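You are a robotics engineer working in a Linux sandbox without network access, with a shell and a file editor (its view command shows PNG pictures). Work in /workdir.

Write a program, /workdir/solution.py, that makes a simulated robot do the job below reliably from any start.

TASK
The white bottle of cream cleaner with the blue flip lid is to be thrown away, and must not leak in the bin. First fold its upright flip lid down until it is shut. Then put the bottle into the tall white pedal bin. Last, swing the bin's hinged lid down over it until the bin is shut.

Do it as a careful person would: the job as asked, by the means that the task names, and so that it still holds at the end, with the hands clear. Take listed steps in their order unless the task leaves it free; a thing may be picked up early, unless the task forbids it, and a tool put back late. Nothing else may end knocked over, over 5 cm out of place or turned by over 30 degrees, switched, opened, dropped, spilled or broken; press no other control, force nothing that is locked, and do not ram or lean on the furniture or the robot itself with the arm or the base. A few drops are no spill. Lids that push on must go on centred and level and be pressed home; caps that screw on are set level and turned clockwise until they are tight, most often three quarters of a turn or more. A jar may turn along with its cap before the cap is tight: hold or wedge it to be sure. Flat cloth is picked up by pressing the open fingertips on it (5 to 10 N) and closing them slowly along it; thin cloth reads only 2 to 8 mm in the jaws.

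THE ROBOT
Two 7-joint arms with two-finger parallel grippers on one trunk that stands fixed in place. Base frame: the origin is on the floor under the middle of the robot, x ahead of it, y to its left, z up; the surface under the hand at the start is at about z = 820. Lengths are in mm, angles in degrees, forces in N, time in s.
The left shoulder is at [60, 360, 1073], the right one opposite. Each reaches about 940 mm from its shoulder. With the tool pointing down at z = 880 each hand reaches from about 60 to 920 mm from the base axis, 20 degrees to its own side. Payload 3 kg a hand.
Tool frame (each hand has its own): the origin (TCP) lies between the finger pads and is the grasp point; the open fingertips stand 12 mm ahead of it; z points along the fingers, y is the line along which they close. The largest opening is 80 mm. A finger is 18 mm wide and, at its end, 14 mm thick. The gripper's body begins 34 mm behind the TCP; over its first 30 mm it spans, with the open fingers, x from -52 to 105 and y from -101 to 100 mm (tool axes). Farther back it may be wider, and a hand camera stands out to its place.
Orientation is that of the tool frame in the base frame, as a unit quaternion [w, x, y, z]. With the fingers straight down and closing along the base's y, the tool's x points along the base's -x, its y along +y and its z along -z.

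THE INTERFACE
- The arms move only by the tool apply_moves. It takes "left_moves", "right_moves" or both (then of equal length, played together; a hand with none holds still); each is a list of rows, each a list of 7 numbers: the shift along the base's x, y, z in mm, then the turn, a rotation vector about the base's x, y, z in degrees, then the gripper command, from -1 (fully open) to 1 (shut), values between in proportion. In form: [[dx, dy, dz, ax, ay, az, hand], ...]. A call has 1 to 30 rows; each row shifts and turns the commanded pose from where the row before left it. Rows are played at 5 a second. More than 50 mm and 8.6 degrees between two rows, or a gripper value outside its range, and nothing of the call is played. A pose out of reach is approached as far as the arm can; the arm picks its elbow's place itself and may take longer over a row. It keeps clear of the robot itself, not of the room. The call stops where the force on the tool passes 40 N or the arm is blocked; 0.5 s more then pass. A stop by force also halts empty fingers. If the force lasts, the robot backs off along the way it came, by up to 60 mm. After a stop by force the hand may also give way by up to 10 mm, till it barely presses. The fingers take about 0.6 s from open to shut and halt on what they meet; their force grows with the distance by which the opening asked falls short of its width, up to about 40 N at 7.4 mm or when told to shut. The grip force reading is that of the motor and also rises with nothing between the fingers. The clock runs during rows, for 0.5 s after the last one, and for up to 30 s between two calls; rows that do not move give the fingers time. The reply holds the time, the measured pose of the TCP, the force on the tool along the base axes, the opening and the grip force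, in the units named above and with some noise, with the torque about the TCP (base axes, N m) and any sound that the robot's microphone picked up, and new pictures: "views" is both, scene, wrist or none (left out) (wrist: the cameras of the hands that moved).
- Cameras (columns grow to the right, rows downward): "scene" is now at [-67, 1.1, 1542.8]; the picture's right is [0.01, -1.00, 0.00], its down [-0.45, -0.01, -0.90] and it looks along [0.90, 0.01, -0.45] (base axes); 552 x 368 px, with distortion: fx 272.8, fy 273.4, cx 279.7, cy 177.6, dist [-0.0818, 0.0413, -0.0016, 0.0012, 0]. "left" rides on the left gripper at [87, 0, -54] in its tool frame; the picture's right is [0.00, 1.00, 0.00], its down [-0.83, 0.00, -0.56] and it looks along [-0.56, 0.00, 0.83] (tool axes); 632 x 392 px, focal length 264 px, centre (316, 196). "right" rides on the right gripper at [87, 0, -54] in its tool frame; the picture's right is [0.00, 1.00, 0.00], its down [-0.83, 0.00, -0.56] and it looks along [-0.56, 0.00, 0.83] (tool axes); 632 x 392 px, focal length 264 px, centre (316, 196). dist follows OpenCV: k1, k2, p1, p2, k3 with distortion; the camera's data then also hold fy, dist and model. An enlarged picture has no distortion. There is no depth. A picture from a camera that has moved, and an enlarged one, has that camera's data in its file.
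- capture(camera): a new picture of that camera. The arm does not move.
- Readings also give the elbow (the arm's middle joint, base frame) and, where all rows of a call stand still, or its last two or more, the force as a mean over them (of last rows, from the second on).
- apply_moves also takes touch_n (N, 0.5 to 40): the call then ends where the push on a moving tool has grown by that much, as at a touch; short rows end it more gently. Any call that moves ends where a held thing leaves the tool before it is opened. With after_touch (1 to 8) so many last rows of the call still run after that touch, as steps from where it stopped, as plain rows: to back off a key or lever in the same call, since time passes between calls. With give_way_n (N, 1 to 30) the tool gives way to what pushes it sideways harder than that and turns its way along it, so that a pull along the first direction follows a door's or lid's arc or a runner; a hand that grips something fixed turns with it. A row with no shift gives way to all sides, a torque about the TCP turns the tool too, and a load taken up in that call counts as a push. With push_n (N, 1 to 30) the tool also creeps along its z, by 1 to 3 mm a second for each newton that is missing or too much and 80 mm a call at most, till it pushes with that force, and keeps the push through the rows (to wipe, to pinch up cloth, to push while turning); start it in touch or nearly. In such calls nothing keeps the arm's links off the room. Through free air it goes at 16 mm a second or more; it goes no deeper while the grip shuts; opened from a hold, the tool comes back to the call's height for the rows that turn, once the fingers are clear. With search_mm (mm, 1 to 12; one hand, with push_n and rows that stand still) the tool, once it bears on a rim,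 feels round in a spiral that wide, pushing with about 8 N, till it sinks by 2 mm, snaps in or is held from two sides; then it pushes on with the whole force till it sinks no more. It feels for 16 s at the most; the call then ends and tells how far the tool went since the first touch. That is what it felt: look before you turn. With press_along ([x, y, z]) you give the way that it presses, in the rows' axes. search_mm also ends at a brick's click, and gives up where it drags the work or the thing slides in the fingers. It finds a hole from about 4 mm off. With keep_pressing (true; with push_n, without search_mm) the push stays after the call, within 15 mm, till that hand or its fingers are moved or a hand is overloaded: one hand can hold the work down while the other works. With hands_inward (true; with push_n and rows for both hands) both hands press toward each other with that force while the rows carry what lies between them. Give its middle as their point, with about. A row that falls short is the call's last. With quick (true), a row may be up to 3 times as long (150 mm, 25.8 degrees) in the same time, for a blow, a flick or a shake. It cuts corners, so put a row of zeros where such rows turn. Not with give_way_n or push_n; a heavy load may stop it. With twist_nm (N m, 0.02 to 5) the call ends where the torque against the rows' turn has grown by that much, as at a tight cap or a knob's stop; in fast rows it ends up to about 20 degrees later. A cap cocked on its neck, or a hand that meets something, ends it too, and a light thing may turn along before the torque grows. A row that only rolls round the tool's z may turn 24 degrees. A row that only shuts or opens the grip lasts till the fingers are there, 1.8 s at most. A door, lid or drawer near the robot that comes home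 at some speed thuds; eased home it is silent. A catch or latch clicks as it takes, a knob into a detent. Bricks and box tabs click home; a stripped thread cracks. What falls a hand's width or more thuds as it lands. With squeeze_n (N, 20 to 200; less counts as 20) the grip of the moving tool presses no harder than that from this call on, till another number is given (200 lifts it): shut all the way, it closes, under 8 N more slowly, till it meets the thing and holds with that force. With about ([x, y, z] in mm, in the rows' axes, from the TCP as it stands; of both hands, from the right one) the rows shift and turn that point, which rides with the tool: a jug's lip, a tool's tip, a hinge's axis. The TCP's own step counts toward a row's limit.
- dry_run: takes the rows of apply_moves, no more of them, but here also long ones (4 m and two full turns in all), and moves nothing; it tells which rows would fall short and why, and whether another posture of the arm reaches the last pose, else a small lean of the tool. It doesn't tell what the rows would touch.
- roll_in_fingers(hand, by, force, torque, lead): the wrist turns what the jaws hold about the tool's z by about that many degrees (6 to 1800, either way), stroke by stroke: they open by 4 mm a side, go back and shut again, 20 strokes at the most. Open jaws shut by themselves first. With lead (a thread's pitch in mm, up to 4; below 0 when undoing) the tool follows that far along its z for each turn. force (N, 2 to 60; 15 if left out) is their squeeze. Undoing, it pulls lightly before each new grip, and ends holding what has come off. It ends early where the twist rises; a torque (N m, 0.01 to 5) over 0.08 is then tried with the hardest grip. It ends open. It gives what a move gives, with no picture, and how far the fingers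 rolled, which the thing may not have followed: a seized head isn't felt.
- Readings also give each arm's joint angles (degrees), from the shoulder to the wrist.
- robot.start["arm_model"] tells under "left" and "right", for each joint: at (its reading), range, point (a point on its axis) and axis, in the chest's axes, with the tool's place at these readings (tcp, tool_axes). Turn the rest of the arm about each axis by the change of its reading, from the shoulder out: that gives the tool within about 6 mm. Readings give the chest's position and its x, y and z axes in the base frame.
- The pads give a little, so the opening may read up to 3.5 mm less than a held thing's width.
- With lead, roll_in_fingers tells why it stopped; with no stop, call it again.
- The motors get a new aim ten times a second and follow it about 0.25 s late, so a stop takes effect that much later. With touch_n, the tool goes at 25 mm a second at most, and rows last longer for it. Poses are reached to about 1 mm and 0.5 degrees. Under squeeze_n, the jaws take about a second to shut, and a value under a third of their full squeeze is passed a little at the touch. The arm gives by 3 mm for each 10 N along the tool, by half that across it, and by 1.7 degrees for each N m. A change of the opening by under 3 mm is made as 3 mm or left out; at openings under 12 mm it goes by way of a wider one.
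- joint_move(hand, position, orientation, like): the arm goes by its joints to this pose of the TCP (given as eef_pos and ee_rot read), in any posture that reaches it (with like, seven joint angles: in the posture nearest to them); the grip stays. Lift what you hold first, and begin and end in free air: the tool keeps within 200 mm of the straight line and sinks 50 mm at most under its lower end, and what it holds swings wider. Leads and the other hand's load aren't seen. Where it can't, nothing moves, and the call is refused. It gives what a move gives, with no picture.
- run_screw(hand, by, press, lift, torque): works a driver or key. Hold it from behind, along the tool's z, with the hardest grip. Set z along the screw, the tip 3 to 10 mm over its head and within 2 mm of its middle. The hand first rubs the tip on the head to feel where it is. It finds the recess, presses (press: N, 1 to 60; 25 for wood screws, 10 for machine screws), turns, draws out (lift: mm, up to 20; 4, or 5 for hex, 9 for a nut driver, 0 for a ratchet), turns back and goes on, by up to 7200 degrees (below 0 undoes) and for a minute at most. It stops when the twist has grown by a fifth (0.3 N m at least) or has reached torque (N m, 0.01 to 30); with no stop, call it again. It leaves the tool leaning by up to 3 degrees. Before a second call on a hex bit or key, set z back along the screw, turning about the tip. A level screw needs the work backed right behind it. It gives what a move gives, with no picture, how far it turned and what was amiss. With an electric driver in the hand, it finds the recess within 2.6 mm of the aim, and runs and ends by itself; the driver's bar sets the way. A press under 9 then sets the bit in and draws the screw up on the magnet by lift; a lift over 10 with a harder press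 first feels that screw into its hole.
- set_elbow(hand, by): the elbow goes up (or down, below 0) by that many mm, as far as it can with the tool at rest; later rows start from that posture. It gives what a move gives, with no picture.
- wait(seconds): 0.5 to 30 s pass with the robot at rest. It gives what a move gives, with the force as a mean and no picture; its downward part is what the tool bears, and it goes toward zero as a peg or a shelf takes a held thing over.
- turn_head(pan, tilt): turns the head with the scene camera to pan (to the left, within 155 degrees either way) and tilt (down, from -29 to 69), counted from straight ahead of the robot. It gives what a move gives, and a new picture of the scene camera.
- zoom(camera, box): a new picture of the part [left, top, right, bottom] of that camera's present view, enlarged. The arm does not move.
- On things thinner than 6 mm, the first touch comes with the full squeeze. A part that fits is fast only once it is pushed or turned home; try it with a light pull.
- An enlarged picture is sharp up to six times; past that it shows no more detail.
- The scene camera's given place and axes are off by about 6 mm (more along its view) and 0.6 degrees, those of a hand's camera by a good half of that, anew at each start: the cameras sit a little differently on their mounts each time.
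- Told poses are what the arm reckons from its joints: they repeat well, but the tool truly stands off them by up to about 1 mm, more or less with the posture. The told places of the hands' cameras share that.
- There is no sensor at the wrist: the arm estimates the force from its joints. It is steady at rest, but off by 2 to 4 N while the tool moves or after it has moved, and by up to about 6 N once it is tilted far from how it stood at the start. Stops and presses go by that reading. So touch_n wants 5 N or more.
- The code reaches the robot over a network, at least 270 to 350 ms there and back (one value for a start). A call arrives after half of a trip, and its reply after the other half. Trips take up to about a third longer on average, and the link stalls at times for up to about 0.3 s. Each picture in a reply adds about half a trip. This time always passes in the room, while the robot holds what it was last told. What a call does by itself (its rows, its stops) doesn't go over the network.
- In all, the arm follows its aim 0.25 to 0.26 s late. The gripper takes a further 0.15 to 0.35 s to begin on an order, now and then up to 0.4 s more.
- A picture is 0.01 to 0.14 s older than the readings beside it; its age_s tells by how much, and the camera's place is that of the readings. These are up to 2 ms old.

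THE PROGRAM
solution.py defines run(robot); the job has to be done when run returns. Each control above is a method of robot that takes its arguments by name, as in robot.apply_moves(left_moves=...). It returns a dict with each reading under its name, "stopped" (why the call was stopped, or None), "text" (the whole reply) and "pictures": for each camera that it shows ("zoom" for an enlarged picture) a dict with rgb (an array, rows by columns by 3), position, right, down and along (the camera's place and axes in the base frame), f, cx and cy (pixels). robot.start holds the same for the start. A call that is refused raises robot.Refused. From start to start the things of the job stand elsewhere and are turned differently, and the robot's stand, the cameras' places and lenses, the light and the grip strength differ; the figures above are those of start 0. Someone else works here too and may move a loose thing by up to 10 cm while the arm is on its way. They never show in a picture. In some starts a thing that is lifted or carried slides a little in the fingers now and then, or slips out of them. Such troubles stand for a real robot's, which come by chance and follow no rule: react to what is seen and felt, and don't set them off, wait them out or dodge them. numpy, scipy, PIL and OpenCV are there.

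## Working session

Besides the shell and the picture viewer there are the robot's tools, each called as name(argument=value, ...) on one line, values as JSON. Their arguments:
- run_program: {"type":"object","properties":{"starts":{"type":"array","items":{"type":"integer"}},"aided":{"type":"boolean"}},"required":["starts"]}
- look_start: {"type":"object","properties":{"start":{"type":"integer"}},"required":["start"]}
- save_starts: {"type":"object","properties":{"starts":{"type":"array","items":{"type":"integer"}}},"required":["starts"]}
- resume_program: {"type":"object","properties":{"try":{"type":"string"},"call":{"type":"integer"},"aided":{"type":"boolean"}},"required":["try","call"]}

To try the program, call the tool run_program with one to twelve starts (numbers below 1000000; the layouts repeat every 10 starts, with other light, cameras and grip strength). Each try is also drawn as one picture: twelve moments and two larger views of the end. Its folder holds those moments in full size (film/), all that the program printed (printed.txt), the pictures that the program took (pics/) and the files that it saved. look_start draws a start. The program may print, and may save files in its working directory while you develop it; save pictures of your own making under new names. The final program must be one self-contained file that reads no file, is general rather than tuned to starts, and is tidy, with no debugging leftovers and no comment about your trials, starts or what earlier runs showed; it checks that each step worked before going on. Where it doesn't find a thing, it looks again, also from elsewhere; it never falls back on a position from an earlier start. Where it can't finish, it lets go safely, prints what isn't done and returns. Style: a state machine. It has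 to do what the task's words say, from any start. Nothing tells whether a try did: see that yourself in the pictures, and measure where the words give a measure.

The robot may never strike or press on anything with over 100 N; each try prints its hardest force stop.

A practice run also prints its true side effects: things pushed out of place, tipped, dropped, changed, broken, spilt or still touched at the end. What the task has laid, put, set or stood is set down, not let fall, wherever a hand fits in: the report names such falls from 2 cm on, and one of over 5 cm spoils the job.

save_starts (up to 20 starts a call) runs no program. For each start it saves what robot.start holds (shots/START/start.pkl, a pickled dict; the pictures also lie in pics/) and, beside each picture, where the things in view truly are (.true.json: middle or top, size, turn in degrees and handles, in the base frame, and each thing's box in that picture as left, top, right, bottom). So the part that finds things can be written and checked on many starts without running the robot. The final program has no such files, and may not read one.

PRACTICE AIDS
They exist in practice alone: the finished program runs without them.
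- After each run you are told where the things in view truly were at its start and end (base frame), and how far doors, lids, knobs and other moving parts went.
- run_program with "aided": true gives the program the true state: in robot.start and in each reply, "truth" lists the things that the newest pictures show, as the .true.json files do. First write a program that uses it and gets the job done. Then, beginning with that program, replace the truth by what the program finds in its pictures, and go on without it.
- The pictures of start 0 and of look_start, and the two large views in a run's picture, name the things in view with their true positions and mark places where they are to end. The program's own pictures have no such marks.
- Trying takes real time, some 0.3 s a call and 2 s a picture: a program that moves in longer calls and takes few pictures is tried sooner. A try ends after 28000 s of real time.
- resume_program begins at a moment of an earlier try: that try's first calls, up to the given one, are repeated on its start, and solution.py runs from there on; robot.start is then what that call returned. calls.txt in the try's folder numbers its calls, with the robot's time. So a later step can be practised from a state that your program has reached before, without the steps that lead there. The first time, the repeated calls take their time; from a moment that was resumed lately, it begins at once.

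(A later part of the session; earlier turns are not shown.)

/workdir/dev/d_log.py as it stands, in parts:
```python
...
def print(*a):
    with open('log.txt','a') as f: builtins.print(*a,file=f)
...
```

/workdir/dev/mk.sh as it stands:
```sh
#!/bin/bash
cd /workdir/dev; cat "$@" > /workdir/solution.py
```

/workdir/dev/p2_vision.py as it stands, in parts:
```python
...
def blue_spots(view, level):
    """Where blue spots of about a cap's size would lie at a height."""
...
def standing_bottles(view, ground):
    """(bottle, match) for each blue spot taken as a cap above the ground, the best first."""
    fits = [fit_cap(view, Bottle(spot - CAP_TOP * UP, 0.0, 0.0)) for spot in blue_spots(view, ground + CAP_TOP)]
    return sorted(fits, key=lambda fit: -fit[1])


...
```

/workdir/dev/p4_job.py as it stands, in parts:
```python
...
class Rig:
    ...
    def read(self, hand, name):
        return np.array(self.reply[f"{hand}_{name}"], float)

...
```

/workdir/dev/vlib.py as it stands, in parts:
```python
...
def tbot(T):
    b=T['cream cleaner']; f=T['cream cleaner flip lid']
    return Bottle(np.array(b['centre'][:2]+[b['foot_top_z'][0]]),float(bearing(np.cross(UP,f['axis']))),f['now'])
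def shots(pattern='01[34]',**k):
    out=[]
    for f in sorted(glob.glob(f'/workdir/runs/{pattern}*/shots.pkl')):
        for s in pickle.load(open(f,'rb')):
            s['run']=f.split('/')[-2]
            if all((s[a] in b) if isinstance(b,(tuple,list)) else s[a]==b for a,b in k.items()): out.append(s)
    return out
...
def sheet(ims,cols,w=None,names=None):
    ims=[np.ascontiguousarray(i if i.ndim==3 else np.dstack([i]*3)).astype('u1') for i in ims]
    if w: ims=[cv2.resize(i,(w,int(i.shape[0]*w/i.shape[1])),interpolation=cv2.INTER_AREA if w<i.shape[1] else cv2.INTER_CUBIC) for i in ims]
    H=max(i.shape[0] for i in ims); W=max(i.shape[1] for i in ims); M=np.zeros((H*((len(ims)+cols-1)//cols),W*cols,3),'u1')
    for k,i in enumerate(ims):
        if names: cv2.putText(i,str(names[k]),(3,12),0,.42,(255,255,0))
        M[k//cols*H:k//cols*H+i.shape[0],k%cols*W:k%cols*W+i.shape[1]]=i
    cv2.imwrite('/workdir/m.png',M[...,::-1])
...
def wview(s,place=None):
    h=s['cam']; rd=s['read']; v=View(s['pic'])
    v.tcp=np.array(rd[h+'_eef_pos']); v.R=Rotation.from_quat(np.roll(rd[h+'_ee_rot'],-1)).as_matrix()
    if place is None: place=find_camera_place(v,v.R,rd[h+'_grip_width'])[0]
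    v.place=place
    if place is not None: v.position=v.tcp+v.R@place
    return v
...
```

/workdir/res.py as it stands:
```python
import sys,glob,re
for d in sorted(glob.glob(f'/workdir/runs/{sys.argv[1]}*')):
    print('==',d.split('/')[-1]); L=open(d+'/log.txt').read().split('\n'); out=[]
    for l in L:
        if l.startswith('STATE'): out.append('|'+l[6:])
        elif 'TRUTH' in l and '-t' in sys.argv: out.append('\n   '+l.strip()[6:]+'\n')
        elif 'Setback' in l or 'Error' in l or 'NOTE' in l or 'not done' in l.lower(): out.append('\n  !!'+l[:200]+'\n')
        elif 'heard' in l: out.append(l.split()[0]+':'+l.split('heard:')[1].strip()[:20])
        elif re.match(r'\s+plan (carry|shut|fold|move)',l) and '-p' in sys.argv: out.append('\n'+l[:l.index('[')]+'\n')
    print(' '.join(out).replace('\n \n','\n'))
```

run_program(starts=[23,24,25,26,27,28,29,30,31,32], aided=true)

```text
start 23: the program ran to its end; ended at 103 s after 42 calls; force stops 0; side effects: none; picture: runs/018_start23/film.png
truly, at the start (base frame, mm): cream cleaner flip lid middle [472.0, -211.0, 1046.0], turned to 100.0 degrees (shut 0.0, open 150.0); cream cleaner middle [491.0, -191.0, 923.0], turned 137.0 degrees; pedal bin middle [500.0, 190.0, 992.0], turned -90.0 degrees; pedal bin lid middle [648.0, 190.0, 1294.0], turned to 94.0 degrees (shut 0.0, open 94.0); saucepan lid middle [632.0, -550.0, 935.0], turned 0.0 degrees; spice jar middle [875.0, 303.0, 1620.0], turned -82.0 degrees; rice cooker lid middle [883.0, 250.0, 1035.0], turned -90.0 degrees; spice jar middle [871.0, 240.0, 1620.0], turned -99.0 degrees
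truly, at the end (base frame, mm): cream cleaner flip lid middle [514.0, 188.0, 1054.0], turned to -0.0 degrees (shut 0.0, open 150.0); cream cleaner middle [513.0, 188.0, 947.0], turned 83.0 degrees; pedal bin middle [500.0, 190.0, 992.0], turned -90.0 degrees; pedal bin lid middle [499.0, 190.0, 1183.0], turned to -0.0 degrees (shut 0.0, open 94.0); measuring jug middle [400.0, 555.0, 892.0], turned -90.0 degrees
truly, parts that move: cream cleaner flip lid turns from 0 (shut) to 150 (open) degrees: 100 at the start, -0 to 100 on the way, -0 at the end; pedal bin lid turns from 0 (shut) to 94 (open) degrees: 94 at the start, -0 to 94 on the way, -0 at the end; kitchen scale tare button slides from 0 (shut) to 2 (open) mm: -0 at the start, -0 to -0 on the way, -0 at the end; pedal turns from 0 (shut) to 6 (open) degrees: -0 at the start, -0 to -0 on the way, -0 at the end; rice cooker heat dial turns from 210 (shut) to 0 (open) degrees: 210 at the start, 210 to 210 on the way, 210 at the end

start 24: the program ran to its end; ended at 142 s after 50 calls; force stops 0; side effects: none; picture: runs/018_start24/film.png
truly, at the start (base frame, mm): cream cleaner flip lid middle [716.0, -317.0, 1046.0], turned to 100.0 degrees (shut 0.0, open 150.0); cream cleaner middle [727.0, -292.0, 923.0], turned 156.0 degrees; pedal bin middle [670.0, 237.0, 992.0], turned -96.0 degrees; pedal bin lid middle [817.0, 221.0, 1294.0], turned to 94.0 degrees (shut 0.0, open 94.0)
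truly, at the end (base frame, mm): cream cleaner flip lid middle [678.0, 240.0, 1054.0], turned to -0.0 degrees (shut 0.0, open 150.0); cream cleaner middle [678.0, 240.0, 947.0], turned 156.0 degrees; pedal bin middle [670.0, 237.0, 992.0], turned -96.0 degrees; pedal bin lid middle [669.0, 237.0, 1183.0], turned to -0.0 degrees (shut 0.0, open 94.0)
truly, parts that move: cream cleaner flip lid turns from 0 (shut) to 150 (open) degrees: 100 at the start, -0 to 100 on the way, -0 at the end; pedal bin lid turns from 0 (shut) to 94 (open) degrees: 94 at the start, -0 to 94 on the way, -0 at the end; kitchen scale tare button slides from 0 (shut) to 2 (open) mm: -0 at the start, -0 to -0 on the way, -0 at the end; top drawer of the left unit slides from 0 (shut) to 635 (open) mm: 0 at the start, 0 to 0 on the way, 0 at the end; pedal turns from 0 (shut) to 6 (open) degrees: -0 at the start, -0 to -0 on the way, -0 at the end; rice cooker heat dial turns from 210 (shut) to 0 (open) degrees: 210 at the start, 210 to 210 on the way, 210 at the end

start 25: the program crashed; ended at 73 s after 33 calls; force stops 0; side effects: none; picture: runs/018_start25/film.png
truly, at the start (base frame, mm): cream cleaner flip lid middle [495.0, -189.0, 1046.0], turned to 100.0 degrees (shut 0.0, open 150.0); cream cleaner middle [519.0, -177.0, 923.0], turned 116.0 degrees; pedal bin middle [700.0, 190.0, 992.0], turned -90.0 degrees; pedal bin lid middle [848.0, 190.0, 1294.0], turned to 94.0 degrees (shut 0.0, open 94.0)
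truly, at the end (base frame, mm): cream cleaner flip lid middle [519.0, -173.0, 1030.0], turned to -0.0 degrees (shut 0.0, open 150.0); cream cleaner middle [518.0, -173.0, 923.0], turned 118.0 degrees; pedal bin middle [700.0, 190.0, 992.0], turned -90.0 degrees; pedal bin lid middle [848.0, 190.0, 1294.0], turned to 94.0 degrees (shut 0.0, open 94.0)
truly, parts that move: cream cleaner flip lid turns from 0 (shut) to 150 (open) degrees: 100 at the start, -0 to 100 on the way, -0 at the end; pedal bin lid turns from 0 (shut) to 94 (open) degrees: 94 at the start, 94 to 94 on the way, 94 at the end; kitchen scale tare button slides from 0 (shut) to 2 (open) mm: -0 at the start, -0 to -0 on the way, -0 at the end; pedal turns from 0 (shut) to 6 (open) degrees: -0 at the start, -0 to -0 on the way, -0 at the end
Traceback (most recent call last):
  File "solution.py", line 1372, in run
    try: _run(Spy(robot))
         ~~~~^^^^^^^^^^^^
  File "solution.py", line 1317, in run
    Job(robot).run()
    ~~~~~~~~~~~~~~^^
  File "solution.py", line 1065, in run
    state = state()
  File "solution.py", line 1364, in g
    try: return f(self)
                ~^^^^^^
  File "solution.py", line 1222, in look_into_bin
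    for bottle, match in standing_bottles(view, self.bin.foot[2] + BIN_FLOOR):
                         ~~~~~~~~~~~~~~~~^^^^^^^^^^^^^^^^^^^^^^^^^^^^^^^^^^^^
  File "solution.py", line 537, in standing_bottles
    fits = [fit_cap(view, Bottle(spot - CAP_TOP * UP, 0.0, 0.0)) for spot in blue_spots(view, ground + CAP_TOP)]
                                                                             ~~~~~~~~~~^^^^^^^^^^^^^^^^^^^^^^^^
  File "solution.py", line 529, in blue_spots
    places = view.on_level(middles[1:] + 0.5, level)
  File "solution.py", line 307, in on_level
    rays = self.rays(pixels)
  File "solution.py", line 302, in rays
    flat = cv2.undistortPoints(((pixels - self.middle) / self.focus).reshape(-1, 1, 2), np.eye(3), self.lens)
cv2.error: OpenCV(4.12.0) /io/opencv/modules/calib3d/src/undistort.dispatch.cpp:347: error: (-215:Assertion failed) CV_IS_MAT(_src) && CV_IS_MAT(_dst) && (_src->rows == 1 || _src->cols == 1) && (_dst->rows == 1 || _dst->cols == 1) && _src->cols + _src->rows - 1 == _dst->rows + _dst->cols - 1 && (CV_MAT_TYPE(_src->type) == CV_32FC2 || CV_MAT_TYPE(_src->type) == CV_64FC2) && (CV_MAT_TYPE(_dst->type) == CV_32FC2 || CV_MAT_TYPE(_dst->type) == CV_64FC2) in function 'cvUndistortPointsInternal'

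start 26: the program ran to its end; ended at 133 s after 51 calls; force stops 0; side effects: none; picture: runs/018_start26/film.png
truly, at the start (base frame, mm): cream cleaner flip lid middle [717.0, -219.0, 1046.0], turned to 100.0 degrees (shut 0.0, open 150.0); cream cleaner middle [696.0, -202.0, 923.0], turned -129.0 degrees; pedal bin middle [680.0, 86.0, 992.0], turned -11.0 degrees; pedal bin lid middle [707.0, 231.0, 1294.0], turned to 94.0 degrees (shut 0.0, open 94.0)
truly, at the end (base frame, mm): cream cleaner flip lid middle [682.0, 109.0, 1054.0], turned to -0.0 degrees (shut 0.0, open 150.0); cream cleaner middle [683.0, 109.0, 947.0], turned -35.0 degrees; pedal bin middle [680.0, 86.0, 992.0], turned -11.0 degrees; pedal bin lid middle [680.0, 85.0, 1183.0], turned to -0.0 degrees (shut 0.0, open 94.0)
truly, parts that move: cream cleaner flip lid turns from 0 (shut) to 150 (open) degrees: 100 at the start, -0 to 100 on the way, -0 at the end; pedal bin lid turns from 0 (shut) to 94 (open) degrees: 94 at the start, -0 to 94 on the way, -0 at the end; pedal turns from 0 (shut) to 6 (open) degrees: -0 at the start, -0 to -0 on the way, -0 at the end; kitchen scale tare button slides from 0 (shut) to 2 (open) mm: -0 at the start, -0 to -0 on the way, -0 at the end; top drawer of the left unit slides from 0 (shut) to 635 (open) mm: 0 at the start, 0 to 0 on the way, 0 at the end; rice cooker heat dial turns from 210 (shut) to 0 (open) degrees: 210 at the start, 210 to 210 on the way, 210 at the end

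start 27: the program ran to its end; ended at 108 s after 41 calls; force stops 0; side effects: none; picture: runs/018_start27/film.png
truly, at the start (base frame, mm): cream cleaner flip lid middle [459.0, -282.0, 1046.0], turned to 100.0 degrees (shut 0.0, open 150.0); cream cleaner middle [476.0, -260.0, 923.0], turned 142.0 degrees; pedal bin middle [484.0, 119.0, 992.0], turned 176.0 degrees; pedal bin lid middle [475.0, -29.0, 1294.0], turned to 94.0 degrees (shut 0.0, open 94.0)
truly, at the end (base frame, mm): cream cleaner flip lid middle [495.0, 115.0, 1054.0], turned to -0.0 degrees (shut 0.0, open 150.0); cream cleaner middle [495.0, 115.0, 947.0], turned 97.0 degrees; pedal bin middle [484.0, 119.0, 992.0], turned 176.0 degrees; pedal bin lid middle [484.0, 120.0, 1183.0], turned to -0.0 degrees (shut 0.0, open 94.0)
truly, parts that move: cream cleaner flip lid turns from 0 (shut) to 150 (open) degrees: 100 at the start, -0 to 100 on the way, -0 at the end; pedal bin lid turns from 0 (shut) to 94 (open) degrees: 94 at the start, -0 to 94 on the way, -0 at the end; kitchen scale tare button slides from 0 (shut) to 2 (open) mm: -0 at the start, -0 to -0 on the way, -0 at the end; top drawer of the left unit slides from 0 (shut) to 635 (open) mm: 0 at the start, 0 to 0 on the way, 0 at the end; pedal turns from 0 (shut) to 6 (open) degrees: -0 at the start, -0 to -0 on the way, -0 at the end

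start 28: the program ran to its end; ended at 144 s after 59 calls; force stops 0; side effects: none; picture: runs/018_start28/film.png
truly, at the start (base frame, mm): cream cleaner flip lid middle [396.0, -29.0, 1046.0], turned to 100.0 degrees (shut 0.0, open 150.0); cream cleaner middle [413.0, -51.0, 923.0], turned 38.0 degrees; pedal bin middle [550.0, 140.0, 992.0], turned -90.0 degrees; pedal bin lid middle [698.0, 140.0, 1294.0], turned to 94.0 degrees (shut 0.0, open 94.0)
truly, at the end (base frame, mm): cream cleaner flip lid middle [552.0, 148.0, 1054.0], turned to -0.0 degrees (shut 0.0, open 150.0); cream cleaner middle [552.0, 148.0, 947.0], turned 36.0 degrees; pedal bin middle [550.0, 140.0, 992.0], turned -90.0 degrees; pedal bin lid middle [549.0, 140.0, 1183.0], turned to -0.0 degrees (shut 0.0, open 94.0); measuring jug middle [450.0, 505.0, 892.0], turned -90.0 degrees
truly, parts that move: cream cleaner flip lid turns from 0 (shut) to 150 (open) degrees: 100 at the start, -0 to 100 on the way, -0 at the end; pedal bin lid turns from 0 (shut) to 94 (open) degrees: 94 at the start, -0 to 94 on the way, -0 at the end; pedal turns from 0 (shut) to 6 (open) degrees: -0 at the start, -0 to -0 on the way, -0 at the end; kitchen scale tare button slides from 0 (shut) to 2 (open) mm: -0 at the start, -0 to -0 on the way, -0 at the end; rice cooker heat dial turns from 210 (shut) to 0 (open) degrees: 210 at the start, 210 to 210 on the way, 210 at the end

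start 29: the program ran to its end; ended at 106 s after 42 calls; force stops 0; side effects: none; picture: runs/018_start29/film.png
truly, at the start (base frame, mm): cream cleaner flip lid middle [467.0, -176.0, 1046.0], turned to 100.0 degrees (shut 0.0, open 150.0); cream cleaner middle [492.0, -186.0, 923.0], turned 69.0 degrees; pedal bin middle [600.0, 140.0, 992.0], turned -90.0 degrees; pedal bin lid middle [748.0, 140.0, 1294.0], turned to 94.0 degrees (shut 0.0, open 94.0)
truly, at the end (base frame, mm): cream cleaner flip lid middle [603.0, 151.0, 1054.0], turned to -0.0 degrees (shut 0.0, open 150.0); cream cleaner middle [603.0, 150.0, 947.0], turned 159.0 degrees; pedal bin middle [600.0, 140.0, 992.0], turned -90.0 degrees; pedal bin lid middle [599.0, 140.0, 1183.0], turned to -0.0 degrees (shut 0.0, open 94.0)
truly, parts that move: cream cleaner flip lid turns from 0 (shut) to 150 (open) degrees: 100 at the start, -0 to 100 on the way, -0 at the end; pedal bin lid turns from 0 (shut) to 94 (open) degrees: 94 at the start, -0 to 94 on the way, -0 at the end; kitchen scale tare button slides from 0 (shut) to 2 (open) mm: -0 at the start, -0 to -0 on the way, -0 at the end; pedal turns from 0 (shut) to 6 (open) degrees: -0 at the start, -0 to -0 on the way, -0 at the end

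start 30: the program ran to its end; ended at 140 s after 50 calls; force stops 0; side effects: none; picture: runs/018_start30/film.png
truly, at the start (base frame, mm): cream cleaner flip lid middle [629.0, -266.0, 1046.0], turned to 100.0 degrees (shut 0.0, open 150.0); cream cleaner middle [621.0, -292.0, 923.0], turned -17.0 degrees; pedal bin middle [684.0, 177.0, 992.0], turned 5.0 degrees; pedal bin lid middle [671.0, 324.0, 1294.0], turned to 94.0 degrees (shut 0.0, open 94.0)
truly, at the end (base frame, mm): cream cleaner flip lid middle [690.0, 178.0, 1054.0], turned to -0.0 degrees (shut 0.0, open 150.0); cream cleaner middle [690.0, 178.0, 947.0], turned -40.0 degrees; pedal bin middle [684.0, 177.0, 992.0], turned 5.0 degrees; pedal bin lid middle [684.0, 176.0, 1183.0], turned to -0.0 degrees (shut 0.0, open 94.0)
truly, parts that move: cream cleaner flip lid turns from 0 (shut) to 150 (open) degrees: 100 at the start, -0 to 100 on the way, -0 at the end; pedal bin lid turns from 0 (shut) to 94 (open) degrees: 94 at the start, -0 to 94 on the way, -0 at the end; pedal turns from 0 (shut) to 6 (open) degrees: -0 at the start, -0 to -0 on the way, -0 at the end; kitchen scale tare button slides from 0 (shut) to 2 (open) mm: -0 at the start, -0 to -0 on the way, -0 at the end; top drawer of the left unit slides from 0 (shut) to 635 (open) mm: 0 at the start, 0 to 0 on the way, 0 at the end; rice cooker heat dial turns from 210 (shut) to 0 (open) degrees: 210 at the start, 210 to 210 on the way, 210 at the end

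start 31: the program ran to its end; ended at 160 s after 53 calls; force stops 0; side effects: none; picture: runs/018_start31/film.png
truly, at the start (base frame, mm): cream cleaner flip lid middle [744.0, -149.0, 1046.0], turned to 100.0 degrees (shut 0.0, open 150.0); cream cleaner middle [718.0, -158.0, 923.0], turned -72.0 degrees; pedal bin middle [742.0, 44.0, 992.0], turned -176.0 degrees; pedal bin lid middle [752.0, -104.0, 1294.0], turned to 94.0 degrees (shut 0.0, open 94.0)
truly, at the end (base frame, mm): cream cleaner flip lid middle [760.0, 61.0, 1054.0], turned to -0.0 degrees (shut 0.0, open 150.0); cream cleaner middle [760.0, 62.0, 947.0], turned -44.0 degrees; pedal bin middle [742.0, 44.0, 992.0], turned -176.0 degrees; pedal bin lid middle [742.0, 45.0, 1183.0], turned to -0.0 degrees (shut 0.0, open 94.0)
truly, parts that move: cream cleaner flip lid turns from 0 (shut) to 150 (open) degrees: 100 at the start, -0 to 100 on the way, -0 at the end; pedal bin lid turns from 0 (shut) to 94 (open) degrees: 94 at the start, -0 to 94 on the way, -0 at the end; kitchen scale tare button slides from 0 (shut) to 2 (open) mm: -0 at the start, -0 to -0 on the way, -0 at the end; pedal turns from 0 (shut) to 6 (open) degrees: -0 at the start, -0 to -0 on the way, -0 at the end; top drawer of the left unit slides from 0 (shut) to 635 (open) mm: 0 at the start, 0 to 0 on the way, 0 at the end; rice cooker heat dial turns from 210 (shut) to 0 (open) degrees: 210 at the start, 210 to 210 on the way, 210 at the end

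start 32: the program ran to its end; ended at 112 s after 43 calls; force stops 0; side effects: none; picture: runs/018_start32/film.png
truly, at the start (base frame, mm): cream cleaner flip lid middle [420.0, -313.0, 1046.0], turned to 100.0 degrees (shut 0.0, open 150.0); cream cleaner middle [429.0, -287.0, 923.0], turned 161.0 degrees; pedal bin middle [500.0, 140.0, 992.0], turned -90.0 degrees; pedal bin lid middle [648.0, 140.0, 1294.0], turned to 94.0 degrees (shut 0.0, open 94.0); spice jar middle [875.0, 253.0, 1620.0], turned -82.0 degrees; kettle lid middle [881.0, 545.0, 1035.0], turned to -0.0 degrees (shut 0.0, open 82.0)
truly, at the end (base frame, mm): cream cleaner flip lid middle [499.0, 146.0, 1054.0], turned to -0.0 degrees (shut 0.0, open 150.0); cream cleaner middle [499.0, 146.0, 947.0], turned -21.0 degrees; pedal bin middle [500.0, 140.0, 992.0], turned -90.0 degrees; pedal bin lid middle [499.0, 140.0, 1183.0], turned to -0.0 degrees (shut 0.0, open 94.0); measuring jug middle [400.0, 505.0, 892.0], turned -90.0 degrees
truly, parts that move: cream cleaner flip lid turns from 0 (shut) to 150 (open) degrees: 100 at the start, -0 to 100 on the way, -0 at the end; pedal bin lid turns from 0 (shut) to 94 (open) degrees: 94 at the start, -0 to 94 on the way, -0 at the end; kettle lid turns from 0 (shut) to 82 (open) degrees: -0 at the start, -0 to -0 on the way, -0 at the end; kitchen scale tare button slides from 0 (shut) to 2 (open) mm: -0 at the start, -0 to -0 on the way, -0 at the end; top drawer of the left unit slides from 0 (shut) to 635 (open) mm: 0 at the start, 0 to 0 on the way, 0 at the end; pedal turns from 0 (shut) to 6 (open) degrees: -0 at the start, -0 to -0 on the way, -0 at the end
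```

```bash
cd /workdir; python3 res.py 018; for s in 25 26 28; do echo == $s; sed -n '/STATE put_in_bin/,/STATE shut_bin/p' runs/018_start$s/log.txt | cut -c1-230 | head -60; done
```

```text
== 018_start23
|draw_back |find_bin |look_into_bin |find_bottle |fold_flip_lid #16:click |choose_hand |put_in_bin |look_into_bin |shut_bin #39:thud |find_bin
== 018_start24
|draw_back |find_bin |look_into_bin |find_bottle |fold_flip_lid #16:click |choose_hand |move_bottle |put_in_bin |look_into_bin |shut_bin |find_bin
== 018_start25
|draw_back |find_bin |look_into_bin |find_bottle |fold_flip_lid #16:click |choose_hand |put_in_bin 
  !!Setback in put_in_bin: the bottle slipped out
 |get_clear |find_bin |look_into_bin
== 018_start26
|draw_back |find_bin |look_into_bin |find_bottle |fold_flip_lid #16:click |choose_hand |put_in_bin 
  !!Setback in put_in_bin: the bottle isn't where it was
 |get_clear |find_bin |look_into_bin |find_bottle |choose_hand |put_in_bin |look_into_bin |shut_bin |find_bin
== 018_start27
|draw_back |find_bin |look_into_bin |find_bottle |fold_flip_lid #16:click |choose_hand |put_in_bin |look_into_bin |shut_bin |find_bin
== 018_start28
|draw_back |find_bin |look_into_bin |find_bottle |fold_flip_lid #16:click |choose_hand |put_in_bin 
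  !!Setback in put_in_bin: the bottle slipped out
 |get_clear |find_bin |look_into_bin |find_bottle |choose_hand |put_in_bin |look_into_bin |shut_bin |find_bin
== 018_start29
|draw_back |find_bin |look_into_bin |find_bottle |fold_flip_lid #16:click |choose_hand |put_in_bin |look_into_bin |shut_bin |find_bin
== 018_start30
|draw_back |find_bin |look_into_bin |find_bottle |fold_flip_lid #16:click |choose_hand |move_bottle |put_in_bin |look_into_bin |shut_bin |find_bin
== 018_start31
|draw_back |find_bin |look_into_bin |find_bottle |fold_flip_lid #16:click |choose_hand |move_bottle |put_in_bin |look_into_bin |shut_bin |find_bin
== 018_start32
|draw_back |find_bin |look_into_bin |find_bottle |fold_flip_lid #16:click |choose_hand |put_in_bin |look_into_bin |shut_bin |find_bin
== 25
STATE put_in_bin
  #20 [47.6] right 8r p [ 299.5 -429.  1300.1] F [1.9, -0.9, -1.0] w 80.1 0.1 q [-3, -52, -7, 127, -5, 104, -8] 
  #21 [52.0] left 14r p [ 510.7 -176.7 1119.2] F [-1.3, 2.1, -0.9] w 80.1 0.1 q [19, 32, 45, 76, -27, 79, 66] 
  #22 capture {'camera': 'left'}
    plan carry left cost 6.8 fault 0.0 t 2.0 start:118 reach:48 lift:74 over:27 lower:11 leave:10 [0, 0, 2, 4, 131, 30, 9, 52, 181, 172, 43, -21, 0, 84, 35, -48, 2, 7, 0, 5, 0] q [19, 33, 45, 75, -27, 79, 65]
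  #23 [55.7] left 1r p [ 509.7 -177.  1119.9] F [-1.8, 0.9, -0.5] w 80.1 0.1 q [19, 33, 45, 75, -26, 80, 65] 
  #24 capture {'camera': 'scene'}
  #25 [58.1] left 5r p [ 518.1 -177.2 1015.6] F [-1.8, -0.3, 0.1] w 80.1 0.1 q [19, 36, 42, 85, -29, 67, 67] 
  #26 [60.5] left 1r p [ 518.  -176.9 1015.7] F [-0.6, -1.3, 2.9] w 39.3 40.6 q [19, 36, 42, 85, -29, 67, 67] 
  #27 [62.0] left 29r p [ 519.  -166.5 1153.2] F [-1.3, 0.6, 0.3] w 0.0 30.4 q [19, 32, 45, 71, -25, 83, 62] stopped in row 4 (left hand): the held thing left the tool; the commanded pose i
        TRUTH bottle [518.0, -173.0, 923.0] tilt 0 flip -0.0 bin [700.0, 190.0] -90.0 lid 94.0
    EST [ 517.7 -176.7  820. ] 26 0 | [698.3 189.6 820. ] 0.0 94.0
Setback in put_in_bin: the bottle slipped out
STATE get_clear
  #28 [63.6] left 1r p [ 518.9 -166.5 1153.4] F [-0.8, 0.4, 0.4] w 80.1 0.1 q [19, 32, 45, 71, -25, 83, 62] 
  #29 [67.2] left 14r p [ 299.4  429.3 1299.4] F [-1.5, -1.0, 0.4] w 80.1 0.0 q [-7, -51, -5, 127, -3, 104, -11] 
    EST [ 517.7 -176.7  820. ] 26 0 | [698.3 189.6 820. ] 0.0 94.0
STATE find_bin
  #30 capture {'camera': 'scene'}
  #31 zoom {'camera': 'scene', 'box': [135, 96, 354, 241]}
    EST [ 517.7 -176.7  820. ] 26 0 | [698.7 189.7 820. ] 0.5 94.0
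STATE look_into_bin
    plan view_of_bin left cost 11.7 fault 0.0 t 0.1 start:79 [35, -11, 15, 235] q [-1, 27, 15, 47, 13, 109, 50]
  #32 [72.1] left 10r p [ 677.3  209.2 1310.3] F [-0.2, 0.0, 0.8] w 80.1 0.0 q [0, 26, 12, 48, 14, 108, 50] 
  #33 capture {'camera': 'left'}
    EST [ 517.7 -176.7  820. ] 26 0 | [698.1 190.1 820. ] 0.5 94.0
Traceback (most recent call last):
  File "solution.py", line 1372, in run
    try: _run(Spy(robot))
         ~~~~^^^^^^^^^^^^
  File "solution.py", line 1317, in run
    Job(robot).run()
    ~~~~~~~~~~~~~~^^
  File "solution.py", line 1065, in run
    state = state()
  File "solution.py", line 1364, in g
    try: return f(self)
                ~^^^^^^
  File "solution.py", line 1222, in look_into_bin
    for bottle, match in standing_bottles(view, self.bin.foot[2] + BIN_FLOOR):
                         ~~~~~~~~~~~~~~~~^^^^^^^^^^^^^^^^^^^^^^^^^^^^^^^^^^^^
  File "solution.py", line 537, in standing_bottles
    fits = [fit_cap(view, Bottle(spot - CAP_TOP * UP, 0.0, 0.0)) for spot in blue_spots(view, ground + CAP_TOP)]
                                                                             ~~~~~~~~~~^^^^^^^^^^^^^^^^^^^^^^^^
  File "solution.py", line 529, in blue_spots
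    places = view.on_level(middles[1:] + 0.5, level)
  File "solution.py", line 307, in on_level
    rays = self.rays(pixels)
  File "solution.py", line 302, in rays
    flat = cv2.undistortPoints(((pixels - self.middle) / self.focus).reshape(-1, 1, 2), np.eye(3), self.lens)
cv2.error: OpenCV(4.12.0) /io/opencv/modules/calib3d/src/undistort.dispatch.cpp:347: error: (-215:Assertion failed) CV_IS_MAT(_src) && CV_IS_MAT(_dst) && (_src->rows == 1 || _src->cols == 1) && (_dst->rows == 1 || _dst->cols == 1)


== 26
STATE put_in_bin
  #20 [47.5] right 3r p [ 677.3 -182.1 1118. ] F [-1.7, 2.0, -2.0] w 80.0 0.0 q [9, 12, 12, 99, -18, 65, 74] 
  #21 capture {'camera': 'right'}
    EST [ 695.9 -202.   820. ] 140 0 | [679.9  86.3 820. ] 80.0 94.0
Setback in put_in_bin: the bottle isn't where it was
STATE get_clear
  #22 [51.3] right 11r p [ 299.5 -429.5 1299. ] F [0.6, 2.7, 0.6] w 80.0 0.1 q [7, -53, -11, 127, -9, 105, -2] 
    EST [ 695.9 -202.   820. ] 140 0 | [679.9  86.3 820. ] 80.0 94.0
STATE find_bin
  #23 capture {'camera': 'scene'}
  #24 zoom {'camera': 'scene', 'box': [158, 66, 420, 240]}
    EST [ 695.9 -202.   820. ] 140 0 | [679.8  86.3 820. ] 80.0 94.0
STATE look_into_bin
    plan view_of_bin left cost 12.2 fault 0.0 t 0.1 start:58 [67, -7, 15, 236] q [10, 21, 14, 57, 10, 95, 91]
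    plan route left cost 2.1 fault 0.0 t 0.8 route:52  q [10, 21, 14, 57, 10, 95, 91]
  #25 [57.6] left 13r p [ 660.6   88.1 1313.9] F [0.4, -0.4, 1.5] w 80.0 0.0 q [10, 21, 13, 57, 10, 95, 91] 
  #26 capture {'camera': 'left'}
    plan route left cost 2.0 fault 0.0 t 0.8 route:45  q [12, -53, -13, 127, -11, 106, 1]
  #27 [63.0] left 12r p [ 299.   430.4 1300.2] F [2.1, 0.5, 1.1] w 80.0 0.1 q [14, -54, -14, 127, -12, 106, 2] 
    EST [ 695.9 -202.   820. ] 140 0 | [680.   85.5 820. ] 79.5 94.0
STATE find_bottle
  #28 capture {'camera': 'scene'}
  #29 zoom {'camera': 'scene', 'box': [321, 175, 432, 249]}
    EST [ 699.9 -200.9  820. ] 322 0 | [680.   85.5 820. ] 79.5 94.0
STATE choose_hand
    plan carry right cost 14.1 fault 0.0 t 5.4 start:52 reach:49 lift:55 over:23 lower:9 leave:9 [0, 0, -8, 14, 126, -77, -26, 72, 234, 213, 28, 42, 7, 104, 38, 87, 8, 1, -3, 6, -1] q [13, 7, 4, 107, -8, 54, 28]
    EST [ 699.9 -200.9  820. ] 322 0 | [680.   85.5 820. ] 79.5 94.0
STATE put_in_bin
  #30 [72.5] right 10r p [ 673.  -196.3 1118.6] F [-2.2, 2.9, -1.5] w 80.0 0.0 q [12, 7, 4, 107, -8, 54, 28] 
  #31 capture {'camera': 'right'}
    plan carry right cost 11.3 fault 0.0 t 1.9 start:52 reach:49 lift:56 over:24 lower:9 leave:9 [0, 0, -10, 14, 127, -62, -28, 72, 234, 212, 29, 42, 7, 101, 38, 85, 7, 2, -3, 6, 0] q [12, 6, 4, 107, -8, 55, 30]
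  #32 [76.2] right 1r p [ 671.6 -196.9 1118.2] F [0.0, 2.2, -0.2] w 80.0 0.0 q [12, 7, 4, 107, -8, 55, 30] 
  #33 capture {'camera': 'scene'}
  #34 [78.6] right 5r p [ 696.5 -201.3 1016.7] F [-0.3, 0.9, -1.0] w 80.0 0.0 q [12, 16, 4, 110, -10, 43, 31] 
  #35 [80.5] right 1r p [ 696.3 -201.7 1016.5] F [-0.8, 0.0, -1.2] w 39.4 42.1 q [12, 16, 4, 110, -10, 43, 30] 
  #36 [87.4] right 30r p [ 682.7  107.3 1076.2] F [0.5, -0.3, -6.0] w 39.1 42.5 q [25, 40, 15, 65, 3, 66, -51] 
        TRUTH bottle [683.0, 111.0, 982.0] tilt 2 flip -0.0 bin [680.0, 86.0] -11.0 lid 94.0
  #37 [88.7] right 2r p [ 682.   108.6 1049.7] F [0.2, 1.9, -7.9] w 39.1 41.6 q [26, 41, 14, 65, 1, 66, -50] 
        TRUTH bottle [682.0, 109.0, 956.0] tilt 0 flip -0.0 bin [680.0, 86.0] -11.0 lid 94.0
  #38 [91.0] right 7r p [ 682.1  108.9 1040.6] F [0.8, 0.5, -5.5] w 39.1 41.8 q [26, 41, 14, 66, 1, 65, -50] stopped in row 7 (right hand): the force on the tool changed by as much as was a
        TRUTH bottle [682.0, 109.0, 947.0] tilt 0 flip -0.0 bin [680.0, 86.0] -11.0 lid 94.0
  #39 [92.9] right 1r p [ 682.   108.2 1041. ] F [-0.3, 0.1, -0.7] w 79.7 0.1 q [26, 41, 14, 66, 1, 65, -50] 
        TRUTH bottle [683.0, 109.0, 947.0] tilt 0 flip -0.0 bin [680.0, 86.0] -11.0 lid 94.0
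  #40 [96.5] right 13r p [ 681.1   75.7 1230.1] F [-0.2, 0.3, 1.4] w 79.7 0.0 q [22, 38, 17, 46, 6, 84, -51] 
    EST [680.   85.5 844. ] 322 0 | [680.   85.5 820. ] 79.5 94.0
STATE look_into_bin
    plan view_of_bin left cost 12.6 fault 0.0 t 0.1 start:64 [68, -8, 14, 240] q [16, 19, 6, 59, 12, 94, 92]
  #41 [100.6] right 14r p [ 299.  -431.  1299.9] F [-0.4, 2.2, -1.5] w 79.7 0.1 q [-8, -51, -4, 127, -3, 104, -11] 
    plan route left cost 2.1 fault 0.0 t 0.8 route:59  q [16, 19, 6, 59, 12, 94, 92]
  #42 [105.0] left 13r p [ 656.4   83.5 1316.5] F [0.2, -0.4, -2.3] w 80.0 0.1 q [15, 20, 7, 58, 12, 94, 92] 
  #43 capture {'camera': 'left'}
    EST [683.2 107.8 844. ] 236 0 | [680.   84.7 820. ] 79.0 94.0
STATE shut_bin
== 28
STATE put_in_bin
  #20 [43.8] right 10r p [ 415.1  -55.1 1120.5] F [-0.9, -0.2, 1.1] w 79.7 0.1 q [24, -17, 14, 130, 7, 66, -64] 
  #21 capture {'camera': 'right'}
    plan carry right cost 7.5 fault 0.0 t 1.6 start:38 reach:33 lift:33 over:24 lower:11 leave:11 [0, 0, 100, 3, 195, -57, 11, 5, 231, 177, 45, 33, 8, 70, 20, -20, 7, 11, 0, 5, 0] q [24, -17, 14, 130, 7, 66, -64]
  #22 [47.2] right 1r p [ 413.9  -54.5 1120.4] F [0.1, 0.2, -0.5] w 79.7 0.1 q [24, -17, 14, 130, 7, 66, -64] 
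  #23 capture {'camera': 'scene'}
  #24 [49.6] right 5r p [ 412.9  -48.4 1015.2] F [-1.0, 0.4, 0.4] w 79.7 0.0 q [25, -10, 16, 139, 7, 50, -64] 
  #25 [51.5] right 1r p [ 413.   -48.8 1015.2] F [-1.9, 0.2, 0.1] w 39.1 24.8 q [25, -10, 16, 139, 7, 50, -64] 
  #26 [53.3] right 30r p [ 413.2  -48.7 1181.5] F [-0.5, 0.6, 0.3] w 0.0 19.7 q [25, -18, 14, 121, 7, 75, -64] stopped in row 4 (right hand): the held thing left the tool; the commanded pose 
        TRUTH bottle [409.0, -49.0, 923.0] tilt 0 flip -0.0 bin [550.0, 140.0] -90.0 lid 94.0
    EST [413.5 -49.5 820. ] 309 0 | [549.8 140.3 820. ] 0.5 94.0
Setback in put_in_bin: the bottle slipped out
STATE get_clear
  #27 [55.0] right 1r p [ 413.1  -48.8 1181.7] F [-0.7, 0.7, -0.1] w 79.7 0.1 q [25, -18, 14, 121, 7, 75, -64] 
  #28 [58.9] right 15r p [ 299.9 -429.9 1299.8] F [-0.5, 0.9, -0.8] w 79.7 0.0 q [-10, -51, -3, 127, -2, 104, -12] 
    EST [413.5 -49.5 820. ] 309 0 | [549.8 140.3 820. ] 0.5 94.0
STATE find_bin
  #29 capture {'camera': 'scene'}
  #30 zoom {'camera': 'scene', 'box': [130, 50, 430, 250]}
    EST [413.5 -49.5 820. ] 309 0 | [550.1 140.6 820. ] 0.5 94.0
STATE look_into_bin
    plan view_of_bin left cost 10.5 fault 0.0 t 0.1 start:65 [1, 0, 15, 235] q [4, 11, 21, 67, 3, 116, 27]
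  #31 [63.1] left 8r p [ 544.4  139.5 1312.9] F [0.8, 0.1, 0.3] w 79.9 0.0 q [5, 11, 20, 67, 3, 116, 27] 
  #32 capture {'camera': 'left'}
  #33 [67.1] left 8r p [ 300.6  429.8 1300.6] F [2.4, 0.1, 0.1] w 79.9 0.1 q [-5, -51, -5, 127, -4, 104, -10] 
    EST [413.5 -49.5 820. ] 309 0 | [550.4 140.6 820. ] 0.5 94.0
STATE find_bottle
  #34 capture {'camera': 'scene'}
  #35 zoom {'camera': 'scene', 'box': [270, 205, 418, 303]}
    EST [414.  -47.2 820. ] 307 0 | [550.4 140.6 820. ] 0.5 94.0
STATE choose_hand
    plan carry right cost 10.5 fault 0.0 t 4.4 start:47 reach:41 lift:41 over:33 lower:11 leave:10 [0, 0, 93, 4, 224, -48, 10, 45, 231, 168, 43, 44, 5, 109, 46, 95, 8, 12, -1, 5, 0] q [24, -17, 14, 130, 8, 65, -58]
    EST [414.  -47.2 820. ] 307 0 | [550.4 140.6 820. ] 0.5 94.0
STATE put_in_bin
  #36 [76.5] right 14r p [ 415.1  -52.7 1118.8] F [-0.7, -0.9, 1.2] w 79.7 0.2 q [25, -17, 14, 130, 7, 65, -58] 
  #37 capture {'camera': 'right'}
    plan carry right cost 6.9 fault 0.0 t 1.6 start:51 reach:45 lift:45 over:29 lower:11 leave:10 [0, 0, 92, 4, 219, -49, 16, 45, 225, 163, 41, 39, 5, 105, 46, 92, 7, 11, 0, 5, -1] q [25, -18, 14, 131, 8, 65, -57]
  #38 [80.0] right 1r p [ 410.7  -53.9 1119.2] F [0.4, 0.0, 0.0] w 79.7 0.0 q [25, -18, 14, 131, 8, 65, -57] 
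  #39 capture {'camera': 'scene'}
  #40 [82.6] right 5r p [ 410.5  -47.4 1014.6] F [-0.5, 0.7, 1.7] w 79.7 0.0 q [26, -11, 15, 140, 7, 48, -56] 
  #41 [84.8] right 1r p [ 410.3  -47.7 1014.7] F [-0.8, 0.3, 1.6] w 39.6 25.1 q [26, -11, 15, 140, 7, 48, -56] 
        TRUTH bottle [410.0, -49.0, 923.0] tilt 0 flip -0.0 bin [550.0, 140.0] -90.0 lid 94.0
  #42 [91.7] right 30r p [ 551.5  152.4 1078.3] F [-1.2, 0.4, -6.3] w 39.6 24.3 q [23, 29, 28, 81, -10, 68, -41] 
        TRUTH bottle [551.0, 154.0, 986.0] tilt 2 flip -0.0 bin [550.0, 140.0] -90.0 lid 94.0
  #43 [93.0] right 2r p [ 551.6  149.8 1048. ] F [0.4, -0.1, -6.5] w 39.6 24.7 q [23, 32, 30, 82, -14, 68, -39] 
        TRUTH bottle [552.0, 148.0, 956.0] tilt 0 flip -0.0 bin [550.0, 140.0] -90.0 lid 94.0
  #44 [95.3] right 7r p [ 552.   150.5 1038.7] F [0.2, 1.0, -4.4] w 39.6 25.1 q [23, 32, 30, 83, -14, 66, -39] stopped in row 7 (right hand): the force on the tool changed by as much as was a
        TRUTH bottle [552.0, 149.0, 947.0] tilt 0 flip -0.0 bin [550.0, 140.0] -90.0 lid 94.0
  #45 [97.0] right 1r p [ 552.   150.5 1038.8] F [-0.3, 1.2, -0.2] w 79.4 0.1 q [23, 32, 30, 83, -14, 66, -39] 
        TRUTH bottle [552.0, 148.0, 947.0] tilt 0 flip -0.0 bin [550.0, 140.0] -90.0 lid 94.0
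  #46 [100.2] right 11r p [ 549.9  141.9 1233.2] F [0.6, 0.8, -0.4] w 79.4 0.0 q [22, 28, 32, 63, -7, 85, -42] 
    EST [550.4 140.6 844. ] 307 0 | [550.4 140.6 820. ] 0.5 94.0
STATE look_into_bin
    plan view_of_bin left cost 10.5 fault 0.0 t 0.1 start:65 [-1, -3, 15, 235] q [4, 9, 19, 69, 6, 115, 23]
  #47 [104.7] right 14r p [ 300.4 -430.4 1300.1] F [-1.4, 0.3, -1.8] w 79.4 0.1 q [-15, -50, -1, 127, -1, 104, -16] 
  #48 [108.1] left 8r p [ 543.3  147.8 1314.2] F [1.7, 2.2, 0.9] w 79.9 0.1 q [4, 9, 18, 69, 5, 115, 23] 
  #49 capture {'camera': 'left'}
    EST [552.7 148.  844. ] 306 0 | [550.  140.2 820. ] -0.5 94.0
STATE shut_bin
```

```bash
cd /workdir; sed -n '/STATE shut_bin/,$p' runs/018_start23/log.txt | cut -c1-230; cd dev; cat > e12.py <<'EOF'
exec(open('/workdir/dev/vlib.py').read())
s=shots('018_start26',call=21)[0]
v=wview(s); print(v.place, tbot(s['truth']))
print(blue_spots(v,1025.)); print(standing_bottles(v,820.))
ims=[v.rgb,(v.blue*127+127)]
for s in shots('018_start26',call=(19,11,31)):
    v=wview(s); print(s['call'],v.place,standing_bottles(v,820.)); ims+= [v.rgb] if s['call']!=11 else []
sheet(ims,2)
EOF
python3 e12.py
```

```text
STATE shut_bin
    plan shut_bin left cost 14.6 fault 0.0 t 2.2 start:30 reach:16 swing:7 settle:6 leave:17 [0, 27, -12, 55, -32, -5, 47, 12, 10] q [64, 29, -45, 45, -38, 97, -90]
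    plan shut_bin right cost 12.6 fault 0.0 t 2.1 start:31 reach:18 swing:7 settle:6 leave:12 [0, 26, 6, -50, -22, -9, -30, 11, -6] q [46, 26, -22, 46, 39, 66, -40]
  #33 [76.7] left 7r p [ 300.8  428.8 1300.1] F [-1.5, -1.1, -1.9] w 79.9 0.2 q [-4, -51, -6, 127, -5, 104, -9] 
  #34 [80.5] right 14r p [ 646.4  107.9 1458.3] F [-2.3, 1.2, -0.2] w 79.4 0.0 q [42, 25, -14, 46, 35, 66, -39] 
  #35 [81.7] right 2r p [ 644.   160.4 1413. ] F [-2.8, 0.8, 0.5] w 79.4 0.0 q [46, 27, -13, 50, 33, 58, -38] 
  #36 [83.2] right 1r p [ 643.9  160.7 1412.9] F [-2.5, 1.4, 0.4] w 38.2 0.0 q [46, 27, -13, 50, 33, 58, -38] 
  #37 [90.0] right 30r p [ 367.8  179.3 1228.3] F [-1.8, -1.2, 0.7] w 38.2 0.0 q [51, -9, 10, 123, -99, 26, 34] 
        TRUTH bottle [513.0, 188.0, 947.0] tilt 0 flip -0.0 bin [500.0, 190.0] -90.0 lid 8.9
  #38 [91.0] right 1r p [ 362.8  180.  1212.9] F [-2.2, -1.9, 1.1] w 38.2 0.4 q [51, -9, 12, 125, -104, 30, 38] 
        TRUTH bottle [513.0, 188.0, 947.0] tilt 0 flip -0.0 bin [500.0, 190.0] -90.0 lid 5.3
  #39 [94.4] right 13r p [ 357.5  181.  1176.8] F [-0.5, -1.5, 0.7] w 38.2 0.2 q [52, -7, 14, 127, -112, 38, 43]  heard: thud
        TRUTH bottle [513.0, 188.0, 947.0] tilt 0 flip -0.0 bin [500.0, 190.0] -90.0 lid -0.0
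  #40 [95.8] right 3r p [ 283.2  161.4 1175.9] F [-1.1, -1.7, 0.2] w 38.2 0.2 q [60, -14, 15, 136, -104, 44, 41] 
    plan route right cost 2.6 fault 0.0 t 1.1 route:21  q [34, -59, -22, 126, -20, 110, 16]
  #41 [102.1] right 22r p [ 299.9 -428.4 1300. ] F [-0.5, 0.1, 1.2] w 79.9 0.0 q [35, -59, -22, 126, -20, 110, 16] 
    EST [513.1 186.1 844. ] 349 0 | [498.4 189.  820. ] -0.5 94.0
STATE find_bin
  #42 capture {'camera': 'scene'}
    EST [513.1 186.1 844. ] 349 0 | [498.4 189.  820. ] -0.5 0.0
Done.
[ 84.5   1.8 -54.1] Bottle(foot=array([ 696., -202.,  820.]), facing=140.26769712804426, flip=-0.0)
[[ 688.1 -192.3 1025. ]]
[(Bottle(foot=array([ 696.1, -201.6,  820. ]), facing=np.float64(132.41168524069457), flip=0.0), np.float64(0.7765440666204025))]
11 [ 84.7   1.8 -53.9] [(Bottle(foot=array([ 696. , -201.8,  820. ]), facing=np.float64(140.11982513209736), flip=98.33627117611206), np.float64(0.9697588884348182))]
19 [ 84.7   2.  -53.9] [(Bottle(foot=array([ 696. , -201.8,  820. ]), facing=np.float64(144.6564685306434), flip=0.0), np.float64(0.9840940525587828))]
31 [ 84.9   1.6 -53.9] [(Bottle(foot=array([ 695.8, -202. ,  820. ]), facing=np.float64(350.68357867596944), flip=0.0), np.float64(0.9862258953168044))]
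```

View /workdir/m.png

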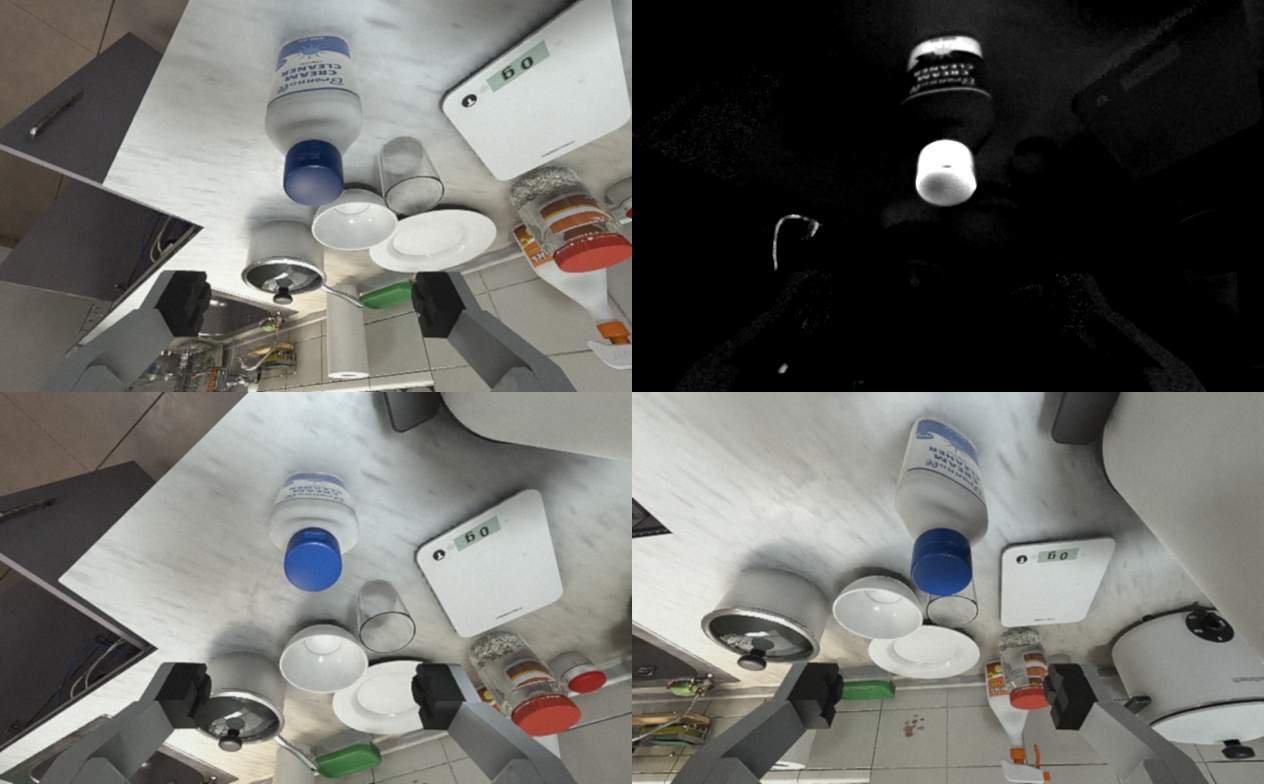

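```bash
cd /workdir/dev; cat > e13.py <<'EOF'
def run(robot):
    o=robot.start
    def rep(o):
        T={t['name']:t for t in o.get('truth') or []}
        print(o['right_eef_pos'],T.get('pedal bin lid',{}).get('now'),[l for l in o['text'].split('\n') if 'heard' in l])
    o=robot.capture(camera='right'); rep(o)
    for i in range(9):
        o=robot.apply_moves(right_moves=[[-0.6,0.1,-4,0,0,0,0.05]],views='wrist' if i%3==2 else 'scene'); rep(o)
EOF
./mk.sh e13.py; grep -n "^38\|^39\| 38 \| 39 " ../runs/018_start23/calls.txt | cut -c1-700
```

```text
38:38 91.0 s apply_moves
39:39 94.4 s apply_moves
```

resume_program(try="018_start23", call=38, aided=true)

```text
start 23: the program crashed; ended at 92 s after 1 calls; force stops 0; side effects: pedal bin lid is still touched; picture: runs/019_start23/film.png
truly, at the start (base frame, mm): cream cleaner flip lid middle [472.0, -211.0, 1046.0], turned to 100.0 degrees (shut 0.0, open 150.0); cream cleaner middle [491.0, -191.0, 923.0], turned 137.0 degrees; pedal bin middle [500.0, 190.0, 992.0], turned -90.0 degrees; pedal bin lid middle [648.0, 190.0, 1294.0], turned to 94.0 degrees (shut 0.0, open 94.0); saucepan lid middle [632.0, -550.0, 935.0], turned 0.0 degrees; spice jar middle [875.0, 303.0, 1620.0], turned -82.0 degrees; rice cooker lid middle [883.0, 250.0, 1035.0], turned -90.0 degrees; spice jar middle [871.0, 240.0, 1620.0], turned -99.0 degrees
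truly, at the end (base frame, mm): pedal bin middle [500.0, 190.0, 992.0], turned -90.0 degrees; pedal bin lid middle [501.0, 190.0, 1195.0], turned to 5.3 degrees (shut 0.0, open 94.0); pedal middle [350.0, 190.0, 859.0], turned to -0.0 degrees (shut 0.0, open 6.0); measuring jug middle [400.0, 555.0, 892.0], turned -90.0 degrees
truly, parts that move: cream cleaner flip lid turns from 0 (shut) to 150 (open) degrees: 100 at the start, -0 to 100 on the way, -0 at the end; pedal bin lid turns from 0 (shut) to 94 (open) degrees: 94 at the start, 5.3 to 94 on the way, 5.3 at the end; kitchen scale tare button slides from 0 (shut) to 2 (open) mm: -0 at the start, -0 to -0 on the way, -0 at the end; pedal turns from 0 (shut) to 6 (open) degrees: -0 at the start, -0 to -0 on the way, -0 at the end; rice cooker heat dial turns from 210 (shut) to 0 (open) degrees: 210 at the start, 210 to 210 on the way, 210 at the end
Traceback (most recent call last):
  File "solution.py", line 6, in run
    o=robot.capture(camera='right'); rep(o)
                                     ~~~^^^
  File "solution.py", line 5, in rep
    print(o['right_eef_pos'],T.get('pedal bin lid',{}).get('now'),[l for l in o['text'].split('\n') if 'heard' in l])
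          ~^^^^^^^^^^^^^^^^^
KeyError: 'right_eef_pos'
```

```bash
cd /workdir/dev; sed -i "s/print(o\['right_eef_pos'\]/print(o.get('right_eef_pos')/" e13.py; ./mk.sh e13.py
```

```text
(no output)
```

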